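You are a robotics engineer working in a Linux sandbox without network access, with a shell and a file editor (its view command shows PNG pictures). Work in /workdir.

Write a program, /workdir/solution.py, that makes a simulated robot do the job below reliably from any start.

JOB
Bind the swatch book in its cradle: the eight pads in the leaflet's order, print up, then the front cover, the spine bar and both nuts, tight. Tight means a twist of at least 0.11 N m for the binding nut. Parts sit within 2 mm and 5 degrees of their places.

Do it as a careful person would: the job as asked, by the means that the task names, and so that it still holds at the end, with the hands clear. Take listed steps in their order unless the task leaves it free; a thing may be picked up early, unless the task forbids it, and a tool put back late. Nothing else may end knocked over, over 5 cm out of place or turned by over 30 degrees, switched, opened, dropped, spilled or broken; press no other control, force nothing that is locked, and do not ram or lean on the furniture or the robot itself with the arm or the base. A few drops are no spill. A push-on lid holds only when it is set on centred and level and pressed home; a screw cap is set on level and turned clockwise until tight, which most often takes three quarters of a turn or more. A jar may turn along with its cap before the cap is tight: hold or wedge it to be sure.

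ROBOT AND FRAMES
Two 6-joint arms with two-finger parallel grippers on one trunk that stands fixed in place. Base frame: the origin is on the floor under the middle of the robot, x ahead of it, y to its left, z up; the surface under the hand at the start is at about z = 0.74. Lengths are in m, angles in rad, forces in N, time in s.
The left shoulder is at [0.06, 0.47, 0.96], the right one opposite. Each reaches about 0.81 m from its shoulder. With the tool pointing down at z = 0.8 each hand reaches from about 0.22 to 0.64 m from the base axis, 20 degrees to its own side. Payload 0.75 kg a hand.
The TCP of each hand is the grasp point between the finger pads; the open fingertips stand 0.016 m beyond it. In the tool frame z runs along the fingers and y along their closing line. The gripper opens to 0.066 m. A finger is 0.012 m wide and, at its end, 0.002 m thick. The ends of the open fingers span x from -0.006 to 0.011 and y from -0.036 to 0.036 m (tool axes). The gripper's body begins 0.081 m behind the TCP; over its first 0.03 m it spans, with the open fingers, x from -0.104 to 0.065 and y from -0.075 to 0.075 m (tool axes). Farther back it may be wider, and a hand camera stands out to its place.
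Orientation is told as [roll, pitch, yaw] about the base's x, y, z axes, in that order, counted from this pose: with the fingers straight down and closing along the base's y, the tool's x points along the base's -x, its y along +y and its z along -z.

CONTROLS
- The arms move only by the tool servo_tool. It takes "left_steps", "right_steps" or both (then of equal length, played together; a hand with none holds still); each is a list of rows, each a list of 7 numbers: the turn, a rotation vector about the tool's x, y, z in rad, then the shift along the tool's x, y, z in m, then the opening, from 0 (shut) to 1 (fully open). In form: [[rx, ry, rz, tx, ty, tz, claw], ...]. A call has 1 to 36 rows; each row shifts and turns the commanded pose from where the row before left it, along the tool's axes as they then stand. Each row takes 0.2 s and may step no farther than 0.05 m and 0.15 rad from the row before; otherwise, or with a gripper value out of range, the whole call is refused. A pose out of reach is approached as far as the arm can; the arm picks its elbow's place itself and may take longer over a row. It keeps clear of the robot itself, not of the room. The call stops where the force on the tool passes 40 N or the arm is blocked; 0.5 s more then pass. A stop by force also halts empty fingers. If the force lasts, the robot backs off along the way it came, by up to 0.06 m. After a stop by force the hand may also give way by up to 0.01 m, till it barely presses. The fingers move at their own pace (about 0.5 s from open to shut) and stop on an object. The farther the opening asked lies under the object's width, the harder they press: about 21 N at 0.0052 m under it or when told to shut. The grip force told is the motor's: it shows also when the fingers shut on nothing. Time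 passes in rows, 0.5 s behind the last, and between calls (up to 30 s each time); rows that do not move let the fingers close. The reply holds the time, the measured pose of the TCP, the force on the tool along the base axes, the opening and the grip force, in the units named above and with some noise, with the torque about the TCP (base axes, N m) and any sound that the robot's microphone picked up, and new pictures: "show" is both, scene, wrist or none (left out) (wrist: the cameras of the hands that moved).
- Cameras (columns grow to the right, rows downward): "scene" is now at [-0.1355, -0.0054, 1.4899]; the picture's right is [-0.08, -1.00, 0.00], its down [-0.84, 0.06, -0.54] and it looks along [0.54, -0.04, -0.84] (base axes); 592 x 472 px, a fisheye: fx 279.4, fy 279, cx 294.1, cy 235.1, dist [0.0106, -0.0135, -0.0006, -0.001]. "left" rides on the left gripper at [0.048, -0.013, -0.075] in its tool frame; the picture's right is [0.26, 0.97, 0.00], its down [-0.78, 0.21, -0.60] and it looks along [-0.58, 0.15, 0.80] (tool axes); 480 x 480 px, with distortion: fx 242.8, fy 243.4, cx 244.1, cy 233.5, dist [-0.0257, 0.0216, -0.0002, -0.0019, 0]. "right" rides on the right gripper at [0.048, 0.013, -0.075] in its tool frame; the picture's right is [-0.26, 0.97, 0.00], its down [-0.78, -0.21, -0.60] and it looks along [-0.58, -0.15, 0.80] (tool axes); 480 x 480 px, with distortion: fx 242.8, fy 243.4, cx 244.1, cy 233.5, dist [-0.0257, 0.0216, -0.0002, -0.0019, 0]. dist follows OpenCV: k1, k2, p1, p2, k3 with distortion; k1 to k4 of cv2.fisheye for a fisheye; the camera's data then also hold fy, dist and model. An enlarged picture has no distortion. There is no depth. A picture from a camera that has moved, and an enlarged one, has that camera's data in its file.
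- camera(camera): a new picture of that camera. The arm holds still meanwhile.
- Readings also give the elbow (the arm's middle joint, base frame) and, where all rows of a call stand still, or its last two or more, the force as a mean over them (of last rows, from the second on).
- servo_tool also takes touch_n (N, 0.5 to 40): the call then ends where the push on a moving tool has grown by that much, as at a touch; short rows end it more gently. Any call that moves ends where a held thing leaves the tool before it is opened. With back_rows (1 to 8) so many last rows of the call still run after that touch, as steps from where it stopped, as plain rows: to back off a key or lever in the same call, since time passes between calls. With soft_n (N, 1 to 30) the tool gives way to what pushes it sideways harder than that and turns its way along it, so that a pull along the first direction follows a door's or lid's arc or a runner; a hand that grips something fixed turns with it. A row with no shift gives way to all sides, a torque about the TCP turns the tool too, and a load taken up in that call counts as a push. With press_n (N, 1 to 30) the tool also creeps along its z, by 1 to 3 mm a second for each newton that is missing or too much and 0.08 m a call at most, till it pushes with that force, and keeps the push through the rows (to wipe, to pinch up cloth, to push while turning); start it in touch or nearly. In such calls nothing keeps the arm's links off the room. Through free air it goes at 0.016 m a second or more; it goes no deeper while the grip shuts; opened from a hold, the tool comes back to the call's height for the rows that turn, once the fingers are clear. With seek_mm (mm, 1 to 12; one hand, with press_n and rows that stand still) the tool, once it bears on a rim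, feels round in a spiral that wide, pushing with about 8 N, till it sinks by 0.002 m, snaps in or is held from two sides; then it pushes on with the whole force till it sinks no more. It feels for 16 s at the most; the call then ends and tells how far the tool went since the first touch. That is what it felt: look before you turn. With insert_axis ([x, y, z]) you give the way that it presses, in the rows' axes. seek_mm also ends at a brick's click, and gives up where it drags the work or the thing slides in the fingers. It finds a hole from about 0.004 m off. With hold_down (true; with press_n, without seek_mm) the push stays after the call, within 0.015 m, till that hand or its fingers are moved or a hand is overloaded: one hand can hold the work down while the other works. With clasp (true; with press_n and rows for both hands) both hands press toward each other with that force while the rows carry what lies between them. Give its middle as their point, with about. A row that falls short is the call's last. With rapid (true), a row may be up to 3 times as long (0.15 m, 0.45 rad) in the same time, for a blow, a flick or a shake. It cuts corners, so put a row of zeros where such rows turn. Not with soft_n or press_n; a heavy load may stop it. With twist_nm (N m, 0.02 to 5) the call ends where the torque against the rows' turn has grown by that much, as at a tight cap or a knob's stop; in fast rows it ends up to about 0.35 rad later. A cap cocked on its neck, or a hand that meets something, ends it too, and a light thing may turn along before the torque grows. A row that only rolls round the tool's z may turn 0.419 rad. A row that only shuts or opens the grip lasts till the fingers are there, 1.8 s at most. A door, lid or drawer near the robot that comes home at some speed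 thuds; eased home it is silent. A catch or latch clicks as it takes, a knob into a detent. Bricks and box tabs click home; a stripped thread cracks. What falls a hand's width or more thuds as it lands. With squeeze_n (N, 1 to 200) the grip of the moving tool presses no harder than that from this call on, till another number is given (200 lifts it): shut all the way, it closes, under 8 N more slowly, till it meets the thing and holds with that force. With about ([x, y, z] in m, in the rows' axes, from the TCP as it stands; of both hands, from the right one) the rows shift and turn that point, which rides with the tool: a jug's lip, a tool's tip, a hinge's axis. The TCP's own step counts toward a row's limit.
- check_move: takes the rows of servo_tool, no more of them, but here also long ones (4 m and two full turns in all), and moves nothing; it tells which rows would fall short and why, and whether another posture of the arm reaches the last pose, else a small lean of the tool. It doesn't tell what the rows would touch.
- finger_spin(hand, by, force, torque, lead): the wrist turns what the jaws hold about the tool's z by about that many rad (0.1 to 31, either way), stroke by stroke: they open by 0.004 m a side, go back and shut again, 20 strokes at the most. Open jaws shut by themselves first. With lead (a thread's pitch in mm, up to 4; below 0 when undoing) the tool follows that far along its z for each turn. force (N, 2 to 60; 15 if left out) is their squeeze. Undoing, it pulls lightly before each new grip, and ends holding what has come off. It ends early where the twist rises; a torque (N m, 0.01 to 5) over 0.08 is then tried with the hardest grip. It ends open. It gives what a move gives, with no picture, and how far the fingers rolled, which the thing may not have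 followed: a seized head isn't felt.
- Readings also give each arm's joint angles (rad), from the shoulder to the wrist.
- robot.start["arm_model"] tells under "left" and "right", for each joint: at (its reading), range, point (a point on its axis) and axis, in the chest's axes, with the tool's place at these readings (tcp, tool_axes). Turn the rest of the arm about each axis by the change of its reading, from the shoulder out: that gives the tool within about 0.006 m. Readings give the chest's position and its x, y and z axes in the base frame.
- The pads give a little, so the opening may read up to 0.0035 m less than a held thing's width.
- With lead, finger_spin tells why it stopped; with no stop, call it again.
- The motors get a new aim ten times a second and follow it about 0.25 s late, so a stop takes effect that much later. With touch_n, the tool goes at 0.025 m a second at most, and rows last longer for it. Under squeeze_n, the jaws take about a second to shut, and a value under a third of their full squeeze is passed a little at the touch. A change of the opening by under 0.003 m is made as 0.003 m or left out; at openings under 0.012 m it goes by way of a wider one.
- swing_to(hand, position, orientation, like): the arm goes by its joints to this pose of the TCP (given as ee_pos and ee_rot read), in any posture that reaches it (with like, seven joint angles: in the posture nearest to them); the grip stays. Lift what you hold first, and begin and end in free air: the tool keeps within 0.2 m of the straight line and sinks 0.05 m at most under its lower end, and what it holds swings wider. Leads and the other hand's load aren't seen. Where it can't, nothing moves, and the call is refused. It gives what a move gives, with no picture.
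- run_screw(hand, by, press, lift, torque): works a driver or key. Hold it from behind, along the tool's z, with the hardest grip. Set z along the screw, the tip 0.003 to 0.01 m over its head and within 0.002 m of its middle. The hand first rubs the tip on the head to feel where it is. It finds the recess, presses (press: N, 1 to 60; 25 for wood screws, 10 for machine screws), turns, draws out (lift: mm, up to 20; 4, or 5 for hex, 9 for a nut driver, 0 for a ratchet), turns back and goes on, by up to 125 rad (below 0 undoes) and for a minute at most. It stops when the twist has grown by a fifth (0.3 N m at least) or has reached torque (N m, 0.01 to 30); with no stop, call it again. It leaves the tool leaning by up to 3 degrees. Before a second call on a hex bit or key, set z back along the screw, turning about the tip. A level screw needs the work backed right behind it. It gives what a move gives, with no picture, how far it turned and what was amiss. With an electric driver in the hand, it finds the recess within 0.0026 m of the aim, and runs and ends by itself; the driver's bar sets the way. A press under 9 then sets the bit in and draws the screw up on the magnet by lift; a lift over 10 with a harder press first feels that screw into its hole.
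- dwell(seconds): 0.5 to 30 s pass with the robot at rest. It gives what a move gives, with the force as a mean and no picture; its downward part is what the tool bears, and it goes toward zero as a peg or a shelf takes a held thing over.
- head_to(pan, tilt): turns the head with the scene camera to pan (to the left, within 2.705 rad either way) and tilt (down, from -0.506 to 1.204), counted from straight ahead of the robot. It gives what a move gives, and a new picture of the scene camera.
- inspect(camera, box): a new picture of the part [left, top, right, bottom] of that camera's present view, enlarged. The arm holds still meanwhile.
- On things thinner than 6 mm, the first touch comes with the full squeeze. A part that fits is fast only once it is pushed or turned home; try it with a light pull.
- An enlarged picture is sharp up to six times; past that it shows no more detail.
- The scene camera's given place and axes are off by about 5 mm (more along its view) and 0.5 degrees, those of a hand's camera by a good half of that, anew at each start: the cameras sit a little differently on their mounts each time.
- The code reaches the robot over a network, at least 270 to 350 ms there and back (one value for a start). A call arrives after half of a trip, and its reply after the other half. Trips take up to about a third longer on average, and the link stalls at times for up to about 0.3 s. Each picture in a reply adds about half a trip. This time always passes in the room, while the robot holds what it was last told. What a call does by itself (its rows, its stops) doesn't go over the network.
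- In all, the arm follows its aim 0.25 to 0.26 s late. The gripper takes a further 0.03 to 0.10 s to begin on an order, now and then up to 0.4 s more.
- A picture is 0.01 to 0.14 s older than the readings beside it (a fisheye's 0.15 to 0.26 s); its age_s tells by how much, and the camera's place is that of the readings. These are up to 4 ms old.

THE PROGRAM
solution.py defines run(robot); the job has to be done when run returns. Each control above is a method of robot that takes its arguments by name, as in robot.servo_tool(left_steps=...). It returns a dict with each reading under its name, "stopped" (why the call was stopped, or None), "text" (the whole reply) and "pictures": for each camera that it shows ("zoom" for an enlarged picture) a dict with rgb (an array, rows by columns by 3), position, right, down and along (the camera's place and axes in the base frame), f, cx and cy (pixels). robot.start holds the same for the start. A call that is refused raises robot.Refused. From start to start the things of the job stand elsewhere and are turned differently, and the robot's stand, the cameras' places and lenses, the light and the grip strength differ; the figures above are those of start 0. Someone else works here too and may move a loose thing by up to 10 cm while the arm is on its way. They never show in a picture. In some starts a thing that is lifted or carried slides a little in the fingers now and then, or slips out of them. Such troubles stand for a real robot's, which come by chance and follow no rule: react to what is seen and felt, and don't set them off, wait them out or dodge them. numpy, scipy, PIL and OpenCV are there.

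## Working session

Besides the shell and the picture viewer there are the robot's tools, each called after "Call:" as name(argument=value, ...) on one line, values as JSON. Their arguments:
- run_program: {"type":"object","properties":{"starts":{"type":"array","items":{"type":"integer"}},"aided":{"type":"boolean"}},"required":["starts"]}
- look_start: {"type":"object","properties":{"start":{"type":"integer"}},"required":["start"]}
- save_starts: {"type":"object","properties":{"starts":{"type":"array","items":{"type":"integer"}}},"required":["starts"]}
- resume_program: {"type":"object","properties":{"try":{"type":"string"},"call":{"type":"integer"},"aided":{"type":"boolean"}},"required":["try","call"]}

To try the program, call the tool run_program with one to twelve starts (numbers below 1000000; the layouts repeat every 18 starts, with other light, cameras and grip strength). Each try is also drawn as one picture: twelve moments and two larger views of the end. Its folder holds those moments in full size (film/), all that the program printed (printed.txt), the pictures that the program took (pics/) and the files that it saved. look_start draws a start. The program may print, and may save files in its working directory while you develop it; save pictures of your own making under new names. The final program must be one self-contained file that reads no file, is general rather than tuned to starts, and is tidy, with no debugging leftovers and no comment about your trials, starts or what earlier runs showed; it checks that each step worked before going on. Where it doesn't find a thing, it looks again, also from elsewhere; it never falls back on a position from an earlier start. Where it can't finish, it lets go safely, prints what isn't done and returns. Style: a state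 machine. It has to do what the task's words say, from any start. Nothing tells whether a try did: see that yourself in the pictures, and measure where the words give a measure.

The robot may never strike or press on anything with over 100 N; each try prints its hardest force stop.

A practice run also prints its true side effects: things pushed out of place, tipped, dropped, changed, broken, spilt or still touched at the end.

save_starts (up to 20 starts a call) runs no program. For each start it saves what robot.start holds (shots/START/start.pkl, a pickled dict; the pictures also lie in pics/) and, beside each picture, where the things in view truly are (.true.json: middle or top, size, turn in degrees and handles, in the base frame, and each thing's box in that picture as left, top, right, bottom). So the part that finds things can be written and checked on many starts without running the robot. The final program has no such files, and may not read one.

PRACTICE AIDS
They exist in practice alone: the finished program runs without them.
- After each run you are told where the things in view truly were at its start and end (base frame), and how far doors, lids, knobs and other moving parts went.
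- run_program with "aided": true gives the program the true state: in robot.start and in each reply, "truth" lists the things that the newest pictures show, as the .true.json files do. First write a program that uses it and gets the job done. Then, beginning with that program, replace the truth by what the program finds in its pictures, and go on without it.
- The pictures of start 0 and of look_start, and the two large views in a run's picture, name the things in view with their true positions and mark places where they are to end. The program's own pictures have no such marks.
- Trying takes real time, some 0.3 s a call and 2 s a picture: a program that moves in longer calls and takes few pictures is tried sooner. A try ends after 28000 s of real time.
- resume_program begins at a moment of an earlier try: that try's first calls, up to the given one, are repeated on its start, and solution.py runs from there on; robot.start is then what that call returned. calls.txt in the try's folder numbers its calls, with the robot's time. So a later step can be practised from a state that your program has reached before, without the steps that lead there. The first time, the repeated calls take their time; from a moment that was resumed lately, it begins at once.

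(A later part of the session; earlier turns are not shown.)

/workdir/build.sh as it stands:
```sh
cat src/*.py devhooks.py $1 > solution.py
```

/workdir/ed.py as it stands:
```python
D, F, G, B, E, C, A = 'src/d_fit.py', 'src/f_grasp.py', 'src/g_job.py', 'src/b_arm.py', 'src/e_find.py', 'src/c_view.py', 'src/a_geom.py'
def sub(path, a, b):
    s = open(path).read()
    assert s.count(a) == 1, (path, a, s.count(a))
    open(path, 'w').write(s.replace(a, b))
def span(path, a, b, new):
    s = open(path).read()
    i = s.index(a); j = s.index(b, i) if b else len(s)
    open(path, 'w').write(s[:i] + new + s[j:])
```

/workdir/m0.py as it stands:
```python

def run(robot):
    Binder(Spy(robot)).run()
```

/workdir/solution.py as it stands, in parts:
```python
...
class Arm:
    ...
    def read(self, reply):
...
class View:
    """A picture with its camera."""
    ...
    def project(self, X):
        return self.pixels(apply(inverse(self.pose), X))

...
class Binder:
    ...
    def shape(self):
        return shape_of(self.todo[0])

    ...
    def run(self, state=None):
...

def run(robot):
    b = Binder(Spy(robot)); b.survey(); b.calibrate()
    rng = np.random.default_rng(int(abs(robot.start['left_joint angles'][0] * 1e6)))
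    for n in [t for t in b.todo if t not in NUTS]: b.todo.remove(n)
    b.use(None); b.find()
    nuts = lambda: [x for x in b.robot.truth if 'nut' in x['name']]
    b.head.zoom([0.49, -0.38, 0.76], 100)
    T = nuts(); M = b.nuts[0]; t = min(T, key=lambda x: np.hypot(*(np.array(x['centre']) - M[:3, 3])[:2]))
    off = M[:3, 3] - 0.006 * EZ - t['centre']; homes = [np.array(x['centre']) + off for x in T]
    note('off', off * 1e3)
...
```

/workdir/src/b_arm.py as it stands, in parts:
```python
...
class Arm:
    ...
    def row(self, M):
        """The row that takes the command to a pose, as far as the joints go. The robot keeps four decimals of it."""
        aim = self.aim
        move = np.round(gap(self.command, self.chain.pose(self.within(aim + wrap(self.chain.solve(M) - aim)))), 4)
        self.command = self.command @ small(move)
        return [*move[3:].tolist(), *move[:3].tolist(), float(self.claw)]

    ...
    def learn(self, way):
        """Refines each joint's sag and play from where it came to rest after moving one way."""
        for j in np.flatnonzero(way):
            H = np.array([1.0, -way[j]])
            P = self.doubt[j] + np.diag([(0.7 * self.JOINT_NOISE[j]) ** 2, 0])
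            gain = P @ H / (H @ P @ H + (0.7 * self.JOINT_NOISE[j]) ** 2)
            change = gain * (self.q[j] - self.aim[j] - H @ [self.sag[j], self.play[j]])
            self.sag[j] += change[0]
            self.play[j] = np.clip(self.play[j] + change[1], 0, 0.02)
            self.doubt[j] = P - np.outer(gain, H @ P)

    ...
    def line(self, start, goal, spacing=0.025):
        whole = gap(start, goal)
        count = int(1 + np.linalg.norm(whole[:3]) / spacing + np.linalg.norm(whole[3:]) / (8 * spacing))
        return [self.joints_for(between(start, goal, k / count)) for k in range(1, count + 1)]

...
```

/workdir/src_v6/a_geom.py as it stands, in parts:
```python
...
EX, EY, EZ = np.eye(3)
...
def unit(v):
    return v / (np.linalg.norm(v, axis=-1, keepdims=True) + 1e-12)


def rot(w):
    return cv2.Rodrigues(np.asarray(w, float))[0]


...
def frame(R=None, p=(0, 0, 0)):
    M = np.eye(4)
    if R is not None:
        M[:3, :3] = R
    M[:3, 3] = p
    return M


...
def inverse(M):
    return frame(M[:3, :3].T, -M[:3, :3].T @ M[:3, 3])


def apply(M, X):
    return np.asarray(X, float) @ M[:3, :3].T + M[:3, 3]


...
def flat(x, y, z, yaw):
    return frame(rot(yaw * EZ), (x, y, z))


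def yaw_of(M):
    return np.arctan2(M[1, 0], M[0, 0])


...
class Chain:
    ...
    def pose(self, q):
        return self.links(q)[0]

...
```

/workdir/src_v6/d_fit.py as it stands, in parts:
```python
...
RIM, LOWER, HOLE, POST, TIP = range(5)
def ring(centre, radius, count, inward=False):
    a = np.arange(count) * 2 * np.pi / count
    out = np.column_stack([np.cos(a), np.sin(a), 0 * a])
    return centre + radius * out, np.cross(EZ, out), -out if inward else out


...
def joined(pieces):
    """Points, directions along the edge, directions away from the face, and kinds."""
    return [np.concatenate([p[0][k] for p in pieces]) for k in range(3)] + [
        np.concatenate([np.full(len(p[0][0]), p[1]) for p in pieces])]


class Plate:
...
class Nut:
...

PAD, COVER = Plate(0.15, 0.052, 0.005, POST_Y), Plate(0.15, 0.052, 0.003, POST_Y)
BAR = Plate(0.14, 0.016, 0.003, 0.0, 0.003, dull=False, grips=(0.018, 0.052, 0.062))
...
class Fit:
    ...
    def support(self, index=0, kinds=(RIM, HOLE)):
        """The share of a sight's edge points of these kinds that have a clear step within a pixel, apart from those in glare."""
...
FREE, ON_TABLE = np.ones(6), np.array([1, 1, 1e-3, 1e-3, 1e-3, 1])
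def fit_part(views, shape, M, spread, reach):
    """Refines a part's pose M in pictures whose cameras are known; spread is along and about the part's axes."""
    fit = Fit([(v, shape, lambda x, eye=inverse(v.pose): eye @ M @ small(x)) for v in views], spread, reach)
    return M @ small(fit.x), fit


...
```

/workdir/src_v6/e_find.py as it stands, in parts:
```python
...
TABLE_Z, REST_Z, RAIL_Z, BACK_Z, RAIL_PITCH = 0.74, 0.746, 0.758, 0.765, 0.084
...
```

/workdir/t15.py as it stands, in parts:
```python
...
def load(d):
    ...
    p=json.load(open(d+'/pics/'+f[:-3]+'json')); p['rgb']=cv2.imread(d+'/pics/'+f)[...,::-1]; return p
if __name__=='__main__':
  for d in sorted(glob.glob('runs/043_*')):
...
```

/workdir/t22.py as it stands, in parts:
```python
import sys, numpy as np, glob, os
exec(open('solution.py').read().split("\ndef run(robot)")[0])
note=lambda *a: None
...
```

View /workdir/tmp/m.jpg

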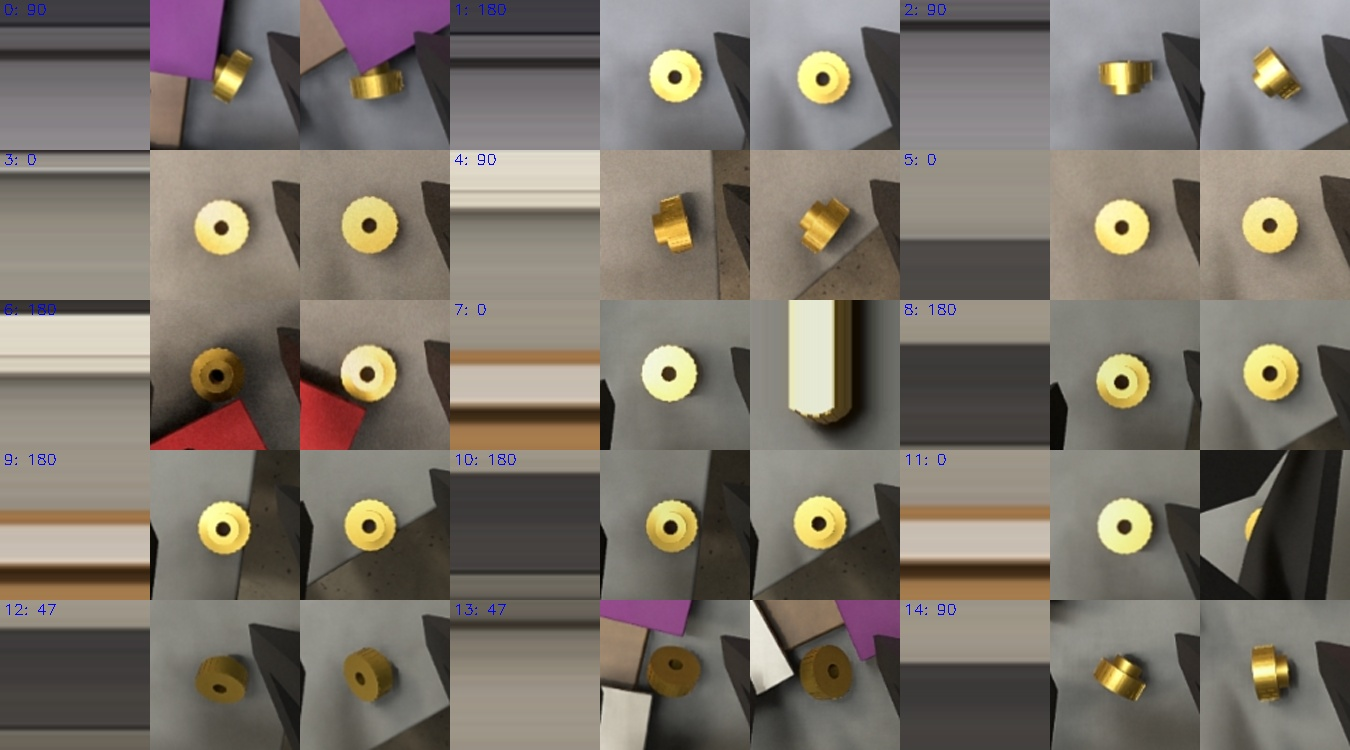

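```bash
cd /workdir && cat > t25.py <<'EOF'
import pickle,glob,numpy as np,cv2
exec(open('solution.py').read().split("\ndef run(robot)")[0])
def unpack(d):
    v=View.__new__(View); v.__dict__.update(d); v.image=cv2.GaussianBlur(v.rgb.astype(np.float32),(0,0),0.7); return v
data=[]
for f in sorted(glob.glob('runs/049_*/nuts.pkl')):
    for d in pickle.load(open(f,'rb')):
        d['heads']=[unpack(h) for h in d['head']]
        d['hv']=min(d['heads'],key=lambda v: np.abs(v.project(d['p'])-np.array(v.rgb.shape[1::-1])/2).max()); d['looks']=[unpack(l) for l in d['looks']]; data.append(d)
def crop(v,p,h,size=150):
    return cv2.resize(cv2.getRectSubPix(v.rgb,(2*h,2*h),tuple(float(x) for x in v.project(p))),(size,size),interpolation=cv2.INTER_CUBIC)
def sheet(tiles,n,out='tmp/m.jpg'):
    tiles=list(tiles)
    while len(tiles)%n: tiles.append(0*tiles[0])
    cv2.imwrite(out,np.vstack([np.hstack(tiles[i:i+n]) for i in range(0,len(tiles),n)])[...,::-1])
if __name__=='__main__':
    tiles=[]
    for d in data:
        im=crop(d['hv'],d['p'],24,190); cv2.putText(im,'%d: %d'%(len(tiles),d['truth']['tilt']),(3,14),0,0.5,(0,0,255),1); tiles.append(im)
    sheet(tiles,5); print(data[0]['hv'].rgb.shape,data[0]['hv'].focal)
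EOF
python3 t25.py; grep -n -i "trouble\|STOPPED" runs/049_*/log.txt | cut -c1-200; python3 - <<'EOF'
import numpy as np
np.set_printoptions(precision=2,suppress=True,linewidth=200)
calls=[l.split() for l in open('/workdir/runs/049_start9/calls.txt') if l[0].isdigit()]
rec=np.loadtxt('/workdir/runs/049_start9/rec.txt')
mv=[c for c in calls if c[3] in ('servo_tool','swing_to')]
for c,r in zip(mv,rec):
    if 97<=int(c[0])<=108: print(c[:4],r[1:7],r[7:13])
EOF
```

```text
(592, 592, 3) [1009.5 1009.5]
['98', '248.5', 's', 'servo_tool'] [ 0.36 -0.08  2.42  0.11  0.34  0.09] [ 0.46  0.26  2.45 -2.2   0.01 -1.02]
['99', '256.5', 's', 'servo_tool'] [ 0.45  0.18  2.44 -0.29  0.05 -2.73] [ 0.46  0.26  2.45 -2.2   0.01 -1.02]
['100', '260.4', 's', 'servo_tool'] [ 0.46  0.25  2.44 -0.8   0.01 -2.41] [ 0.46  0.26  2.45 -2.2   0.01 -1.02]
['102', '269.1', 's', 'servo_tool'] [ 0.4  -0.01  2.39 -0.67  0.35 -0.09] [0.21 0.34 2.3  0.07 0.48 1.99]
['103', '277.1', 's', 'servo_tool'] [ 0.25  0.08  2.3  -0.23  0.57  2.55] [0.21 0.34 2.3  0.07 0.48 1.99]
['104', '279.6', 's', 'servo_tool'] [0.21 0.34 2.29 0.09 0.49 1.98] [0.21 0.34 2.3  0.07 0.48 1.99]
['106', '284.2', 's', 'servo_tool'] [0.25 0.32 2.26 0.23 0.46 1.8 ] [0.25 0.33 2.26 0.22 0.45 1.81]
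['107', '288.1', 's', 'servo_tool'] [0.29 0.33 2.27 0.46 0.38 1.6 ] [0.29 0.33 2.28 0.44 0.37 1.62]
['108', '292.0', 's', 'servo_tool'] [0.26 0.33 2.28 0.68 0.4  1.37] [0.26 0.34 2.3  0.68 0.39 1.37]
```

View /workdir/tmp/m.jpg

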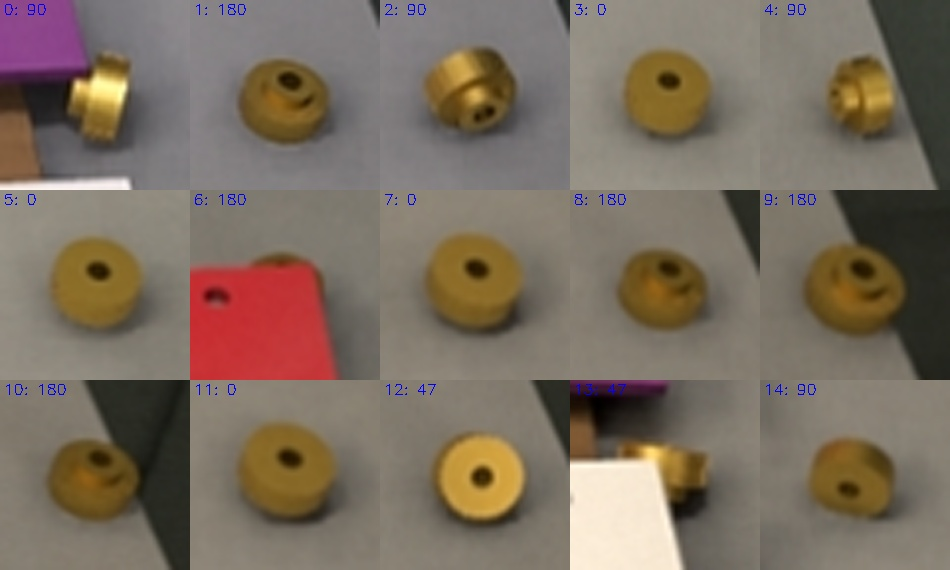

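```bash
cd /workdir && cat > e30.py <<'EOF'
from ed import *
sub(B,"for j in np.flatnonzero(way):","for j in np.flatnonzero(way * (np.abs(self.q - self.aim - self.sag) < 0.05)):")
sub(D,'''PAD, COVER = Plate(''','''class LyingNut(Nut):
    """The outline and the bore of a nut that lies tipped toward x. Its origin is where its top would be if it stood upright."""

    WHEEL, COLLAR = [(0.0041, Nut.radius), (-0.0041, Nut.radius)], [(-0.0041, 0.0064), (-0.0079, 0.0064)]

    def __init__(self, tilt):
        bodies = [np.vstack([ring(z * EZ, radius, 20)[0] for z, radius in rims]) @ rot(tilt * EY).T for rims in (self.WHEEL, self.COLLAR)]
        self.tilt, self.middle = tilt, frame(rot(tilt * EY), -(np.vstack(bodies)[:, 2].min() + self.thickness) * EZ)
        self.bodies = [P + self.middle[:3, 3] for P in bodies]
        self.face = apply(self.middle, Nut.face)

    def edges(self, eye):
        across, pieces = np.linalg.svd([eye])[2][1:].T, []
        shadows = [np.float32(P @ across * 1000) for P in self.bodies]
        for P, own, other in zip(self.bodies, shadows, shadows[::-1]):
            hull, other = cv2.convexHull(own, returnPoints=False)[:, 0], cv2.convexHull(other)
            pieces += [(line(P[i], P[j], P[i] + P[j] - 2 * P.mean(0), 0.002), RIM) for i, j in zip(hull, np.roll(hull, 1))
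                       if cv2.pointPolygonTest(other, ((own[i] + own[j]) / 2).tolist(), True) < -0.3]
        facing = unit(eye) @ self.middle[:3, 2]
        if abs(facing) > 0.3:
            P, T, out = ring((self.WHEEL[0] if facing > 0 else self.COLLAR[1])[0] * EZ, self.bore, 16, True)
            pieces.append(((apply(self.middle, P), T @ self.middle[:3, :3].T, out @ self.middle[:3, :3].T), HOLE))
        return joined(pieces)


PAD, COVER = Plate(''')
EOF
PYTHONPATH=. python3 e30.py; sh build.sh m0.py; cat > t26.py <<'EOF'
exec(open('t25.py').read().split("if __name__")[0])
import time
LY=[LyingNut(np.radians(t)) for t in (0,47,90,180)]
def grades(v,p,reach,sp=0.003):
    out=[]
    for s in LY:
        best=(0,None,0,0)
        for yaw in np.arange(0,2*np.pi,np.pi/6) if 0<s.tilt<3 else [0]:
            N,fit=fit_part([v],s,flat(*p,yaw),ON_TABLE*[sp,sp,0.5,1,1,0.2],reach)
            r,h=fit.support(0,(RIM,)),fit.support(0,(HOLE,))
            hole=not fit.searches[0].empty and (fit.searches[0].kind==HOLE).any()
            g=0.65*r+0.35*(h if hole else r-0.1)
            if g>best[0]: best=(g,N,r,h)
        out.append(best)
    return out
def over(v,s,N,p,h,size=150):
    im=crop(v,p,h,size); u0=v.project(p)
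    if N is not None:
        P=s.edges(inverse(N)[:3]@np.r_[v.pose[:3,3],1])[0]
        for u in (v.project(apply(N,P))-u0)*size/(2*h)+size/2-0.5: cv2.circle(im,tuple(int(round(x)) for x in u),1,(0,255,255),-1)
    return im
tiles=[]
for i,d in enumerate(data):
    p=d['p'].copy(); p[2]=TABLE_Z+0.012; row=[]; txt=''
    for v,reach,h in ((d['hv'],5,24),(d['looks'][0],12,50),(d['looks'][1],12,50)):
        t0=time.time(); G=grades(v,p,reach); k=int(np.argmax([g[0] for g in G]))
        txt+=' | '+' '.join('%.2f'%g[0] for g in G)+' -> %3d'%np.degrees(LY[k].tilt)+' %4d'%(np.degrees(yaw_of(G[k][1])) if G[k][1] is not None else 0)
        row.append(over(v,LY[k],G[k][1],d['p'],h))
    print('%2d %3d'%(i,d['truth']['tilt']),txt,'%.2fs'%(time.time()-t0)); tiles.append(np.hstack(row))
sheet(tiles,3)
EOF
python3 t26.py
```

```text
 0  90  | 0.50 0.66 0.87 0.49 ->  90 -112 | 0.50 0.57 0.84 0.53 ->  90 -113 | 0.43 0.55 0.67 0.42 ->  90   69 0.20s
 1 180  | 0.78 0.78 0.87 1.00 -> 180    0 | 0.90 0.70 0.57 0.96 -> 180    1 | 0.79 0.70 0.60 0.96 -> 180    1 0.20s
 2  90  | 0.52 0.79 0.96 0.62 ->  90    7 | 0.37 0.52 0.82 0.32 ->  90    6 | 0.60 0.57 0.87 0.59 ->  90    6 0.20s
 3   0  | 0.99 0.72 0.69 0.77 ->   0    0 | 1.00 0.56 0.53 0.95 ->   0   -4 | 0.99 0.52 0.53 0.91 ->   0   -1 0.20s
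 4  90  | 0.58 0.74 0.80 0.65 ->  90  127 | 0.53 0.61 0.74 0.44 ->  90  -80 | 0.56 0.72 0.82 0.63 ->  90  100 0.20s
 5   0  | 1.00 0.72 0.69 0.74 ->   0    2 | 0.99 0.49 0.57 0.91 ->   0   -3 | 1.00 0.55 0.53 0.90 ->   0    0 0.20s
 6 180  | 0.37 0.37 0.48 0.47 ->  90  101 | 0.69 0.67 0.72 0.96 -> 180   -7 | 0.78 0.65 0.57 0.97 -> 180   -3 0.20s
 7   0  | 0.96 0.68 0.75 0.69 ->   0   -4 | 0.87 0.65 0.56 0.69 ->   0   -4 | 0.63 0.85 0.97 0.69 ->  90  172 0.16s
 8 180  | 0.75 0.86 0.80 0.96 -> 180    0 | 0.94 0.69 0.59 0.96 -> 180   -1 | 0.99 0.70 0.57 0.91 ->   0   -9 0.19s
 9 180  | 0.69 0.80 0.93 0.96 -> 180    0 | 1.00 0.66 0.57 0.95 ->   0    3 | 1.00 0.68 0.57 0.99 ->   0   -2 0.19s
10 180  | 0.79 0.82 0.81 0.97 -> 180   -2 | 1.00 0.68 0.60 0.97 ->   0   -3 | 0.97 0.69 0.59 0.94 ->   0   -3 0.19s
11   0  | 0.96 0.71 0.72 0.70 ->   0   -4 | 0.90 0.55 0.54 0.83 ->   0   -2 | 0.00 0.00 0.00 0.00 ->   0    0 0.09s
12  47  | 0.69 0.97 0.75 0.61 ->  47  149 | 0.60 0.99 0.61 0.55 ->  47  173 | 0.49 1.00 0.62 0.51 ->  47  170 0.20s
13  47  | 0.53 0.61 0.56 0.45 ->  47  -17 | 0.55 1.00 0.68 0.47 ->  47  -13 | 0.57 1.00 0.67 0.49 ->  47  -13 0.20s
14  90  | 0.72 0.80 1.00 0.72 ->  90  151 | 0.52 0.66 0.81 0.57 ->  90  152 | 0.56 0.58 0.81 0.52 ->  90  152 0.20s
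```

View /workdir/tmp/m.jpg

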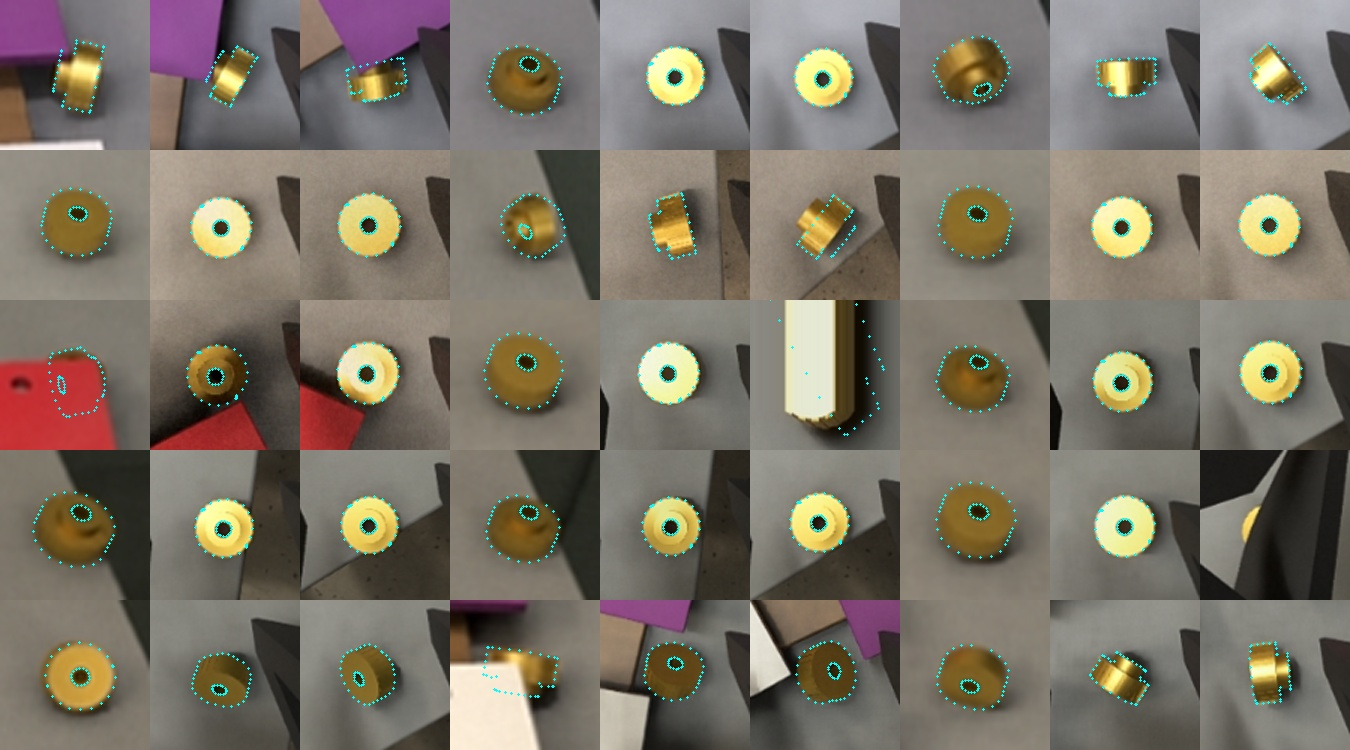

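```bash
cd /workdir && cat t15.py t19.py; grep -n "survey \[" runs/048_start9[35]/log.txt | cut -c1-260
```

```text
# offline replay of the looks at the finished stack
import sys,re,glob,json,gzip,pickle,os
src=sys.argv[1]
exec(''.join(open(f).read() for f in sorted(glob.glob(src+'/*.py')))+open('devhooks.py').read())
def note(*a): LOG.append(a)
SN=[]
_snap=snap
def keep(tag,im): SN.append(im)
LOG=[]
class R:
    def camera(s,camera): return {'pictures':{camera:s.pic}}
def load(d):
    calls=[l.split() for l in open(d+'/calls.txt')]
    pics=sorted([f for f in os.listdir(d+'/pics') if f.endswith('png')],key=lambda f:int(f.split('_')[0]))[3:]
    rec=np.loadtxt(d+'/rec.txt'); P={};Q={};i=j=0; last={}
    for c in calls:
        n=int(c[0])
        if c[3] in('camera','inspect','head_to'): P[n]=pics[i]; i+=1; Q[n]=dict(last)
        elif c[3] in('servo_tool','swing_to'): last['left' if rec[j,0] else 'right']=rec[j,1:7]; j+=1
    return P,Q
def picture(d,f):
    p=json.load(open(d+'/pics/'+f[:-3]+'json')); p['rgb']=cv2.imread(d+'/pics/'+f)[...,::-1]; return p
if __name__=='__main__':
  for d in sorted(glob.glob('runs/043_*')):
    P,Q=load(d); L=open(d+'/log.txt').read().splitlines(); r=R(); b=None; n=0
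    for k,l in enumerate(L):
        c=int(l.split()[0])
        if '== set_nut' in l:
            b,_=resumed(r,d[5:],c); n=0; tip=None
        elif '==' in l: b=None
        if b is None: continue
        arm=b.arm
        if ' touch ' in l: tip=b.post(POST_HEIGHT)[2]+float(l.split()[-1])/1e3; b0=b.parts['back']
        if re.match(r' *\d+ book ',l) and n<6:
            n+=1
            arm.q=Q[c][arm.hand]; r.pic=picture(d,P[c]); LOG.clear()
            ok=b.see_book(arm,b.top,b.stacked,[NUTS[b.todo[0]]])
            eye=(arm.tool@arm.mount)[:3,3]; p=b.post(POST_HEIGHT); p2=eye+(p-eye)*(tip-eye[2])/(p[2]-eye[2])
            tr=next(x for x in L[k:] if 'TRIAL' in x); dp=[x for x in L[k:L.index(tr,k)] if 'dip' in x][-1]
            at=np.array(re.search(r'\[(.*?)\]',dp).group(1).split(),float); dep=float(tr.split()[3])
            ax=b.placing[:2,:2].T
            print(d[-2:],c,b.todo[0][:3],arm.hand[0],ok,'seen-felt %5.1f'%((p[2]-tip)*1e3),'ON ' if dep>1.8 else 'off','nut-seen',ax@(at[:2]-p[:2]*1e3),'nut-ray',ax@(at[:2]-p2[:2]*1e3),np.round(LOG[0][3],2))
            if len(sys.argv)>2: cv2.imwrite('tmp/bk_%s_%d.jpg'%(d[-2:],c),SN[-1][...,::-1])
# replay of a survey and the stray finder
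import sys,time; args=sys.argv[1:]; sys.argv=['x','src']
s=open('t15.py').read().split("if __name__")[0]; exec(s)
class R2:
    def __init__(s,d,P,c): s.d,s.P,s.c=d,P,c
    def nxt(s):
        s.c=min(k for k in s.P if k>s.c); return picture(s.d,s.P[s.c])
    def inspect(s,**k): return {'pictures':{'zoom':s.nxt()}}
    def head_to(s,**k): return {'pictures':{'scene':s.nxt()}}
for a in args:
    run,ck=a.split(':'); d='runs/'+run; ck=int(ck); P,Q=load(d); r=R2(d,P,ck)
    b,_=resumed(r,run,ck); b.head.whole.rgb=np.zeros((472,592,3))
    for k in range(3):
        b.head.survey(b.ground()); LOG.clear(); t=time.time()
        M=find_stray(b.head.plan,b.head.views,b.shape,b.todo[0]); print(a,*LOG[0],round(time.time()-t,1))
        b.head.turn()
for k,im in enumerate(SN): cv2.imwrite('tmp/s%d.jpg'%k,im[...,::-1])
runs/048_start93/log.txt:1:   0 == survey ['pads'] t=0 real=0
runs/048_start93/log.txt:2:   7 survey [] {'purple': [0.563, -0.15, 0.762], 'blue': [0.499, 0.291, 0.763], 'green': [0.654, 0.355, 0.763], 'yellow': [0.397, -0.169, 0.763], 'orange': [0.422, 0.259, 0.763], 'red': [0.646, -0.141, 0.763], 'pink': [0.577, 0.323, 
runs/048_start93/log.txt:212: 214 == survey ['red'] t=483 real=574
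runs/048_start93/log.txt:213: 218 survey [] {'red': [0.587, -0.15, 0.763], 'pink': [0.577, 0.323, 0.763], 'white': [0.421, -0.166, 0.763], 'cover': [0.411, 0.065, 0.762], 'bar': [0.496, 0.081, 0.76], 'back': [0.611, 0.084, 0.765]} []
runs/048_start93/log.txt:267: 272 == survey ['pink'] t=616 real=714
runs/048_start93/log.txt:268: 276 survey [] {'pink': [0.577, 0.323, 0.763], 'white': [0.477, -0.155, 0.763], 'cover': [0.411, 0.065, 0.762], 'bar': [0.496, 0.081, 0.76], 'back': [0.611, 0.084, 0.765]} []
runs/048_start93/log.txt:398: 386 == survey ['first nut'] t=845 real=1032
runs/048_start93/log.txt:399: 390 survey [] {'back': [0.611, 0.083, 0.764]} [array([ 643.09, -266.3 ,  751.65]), array([ 523.71, -272.75,  751.67])]
runs/048_start93/log.txt:406: 395 == survey ['first nut'] t=870 real=1060
runs/048_start93/log.txt:407: 399 survey [] {'back': [0.611, 0.083, 0.764]} [array([ 586.45, -259.24,  751.64]), array([ 523.69, -272.71,  751.69])]
runs/048_start95/log.txt:1:   0 == survey ['pads'] t=0 real=0
runs/048_start95/log.txt:2:   7 survey [] {'purple': [0.536, -0.226, 0.764], 'blue': [0.451, 0.217, 0.763], 'green': [0.618, 0.205, 0.763], 'yellow': [0.37, -0.251, 0.764], 'orange': [0.367, 0.223, 0.763], 'red': [0.62, -0.214, 0.763], 'pink': [0.535, 0.211, 0
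runs/048_start95/log.txt:374: 370 == survey ['first nut'] t=797 real=920
runs/048_start95/log.txt:375: 374 survey [] {'back': [0.565, -0.016, 0.766]} [array([ 409.16, -382.68,  751.77]), array([ 471.63, -357.59,  751.83])]
```

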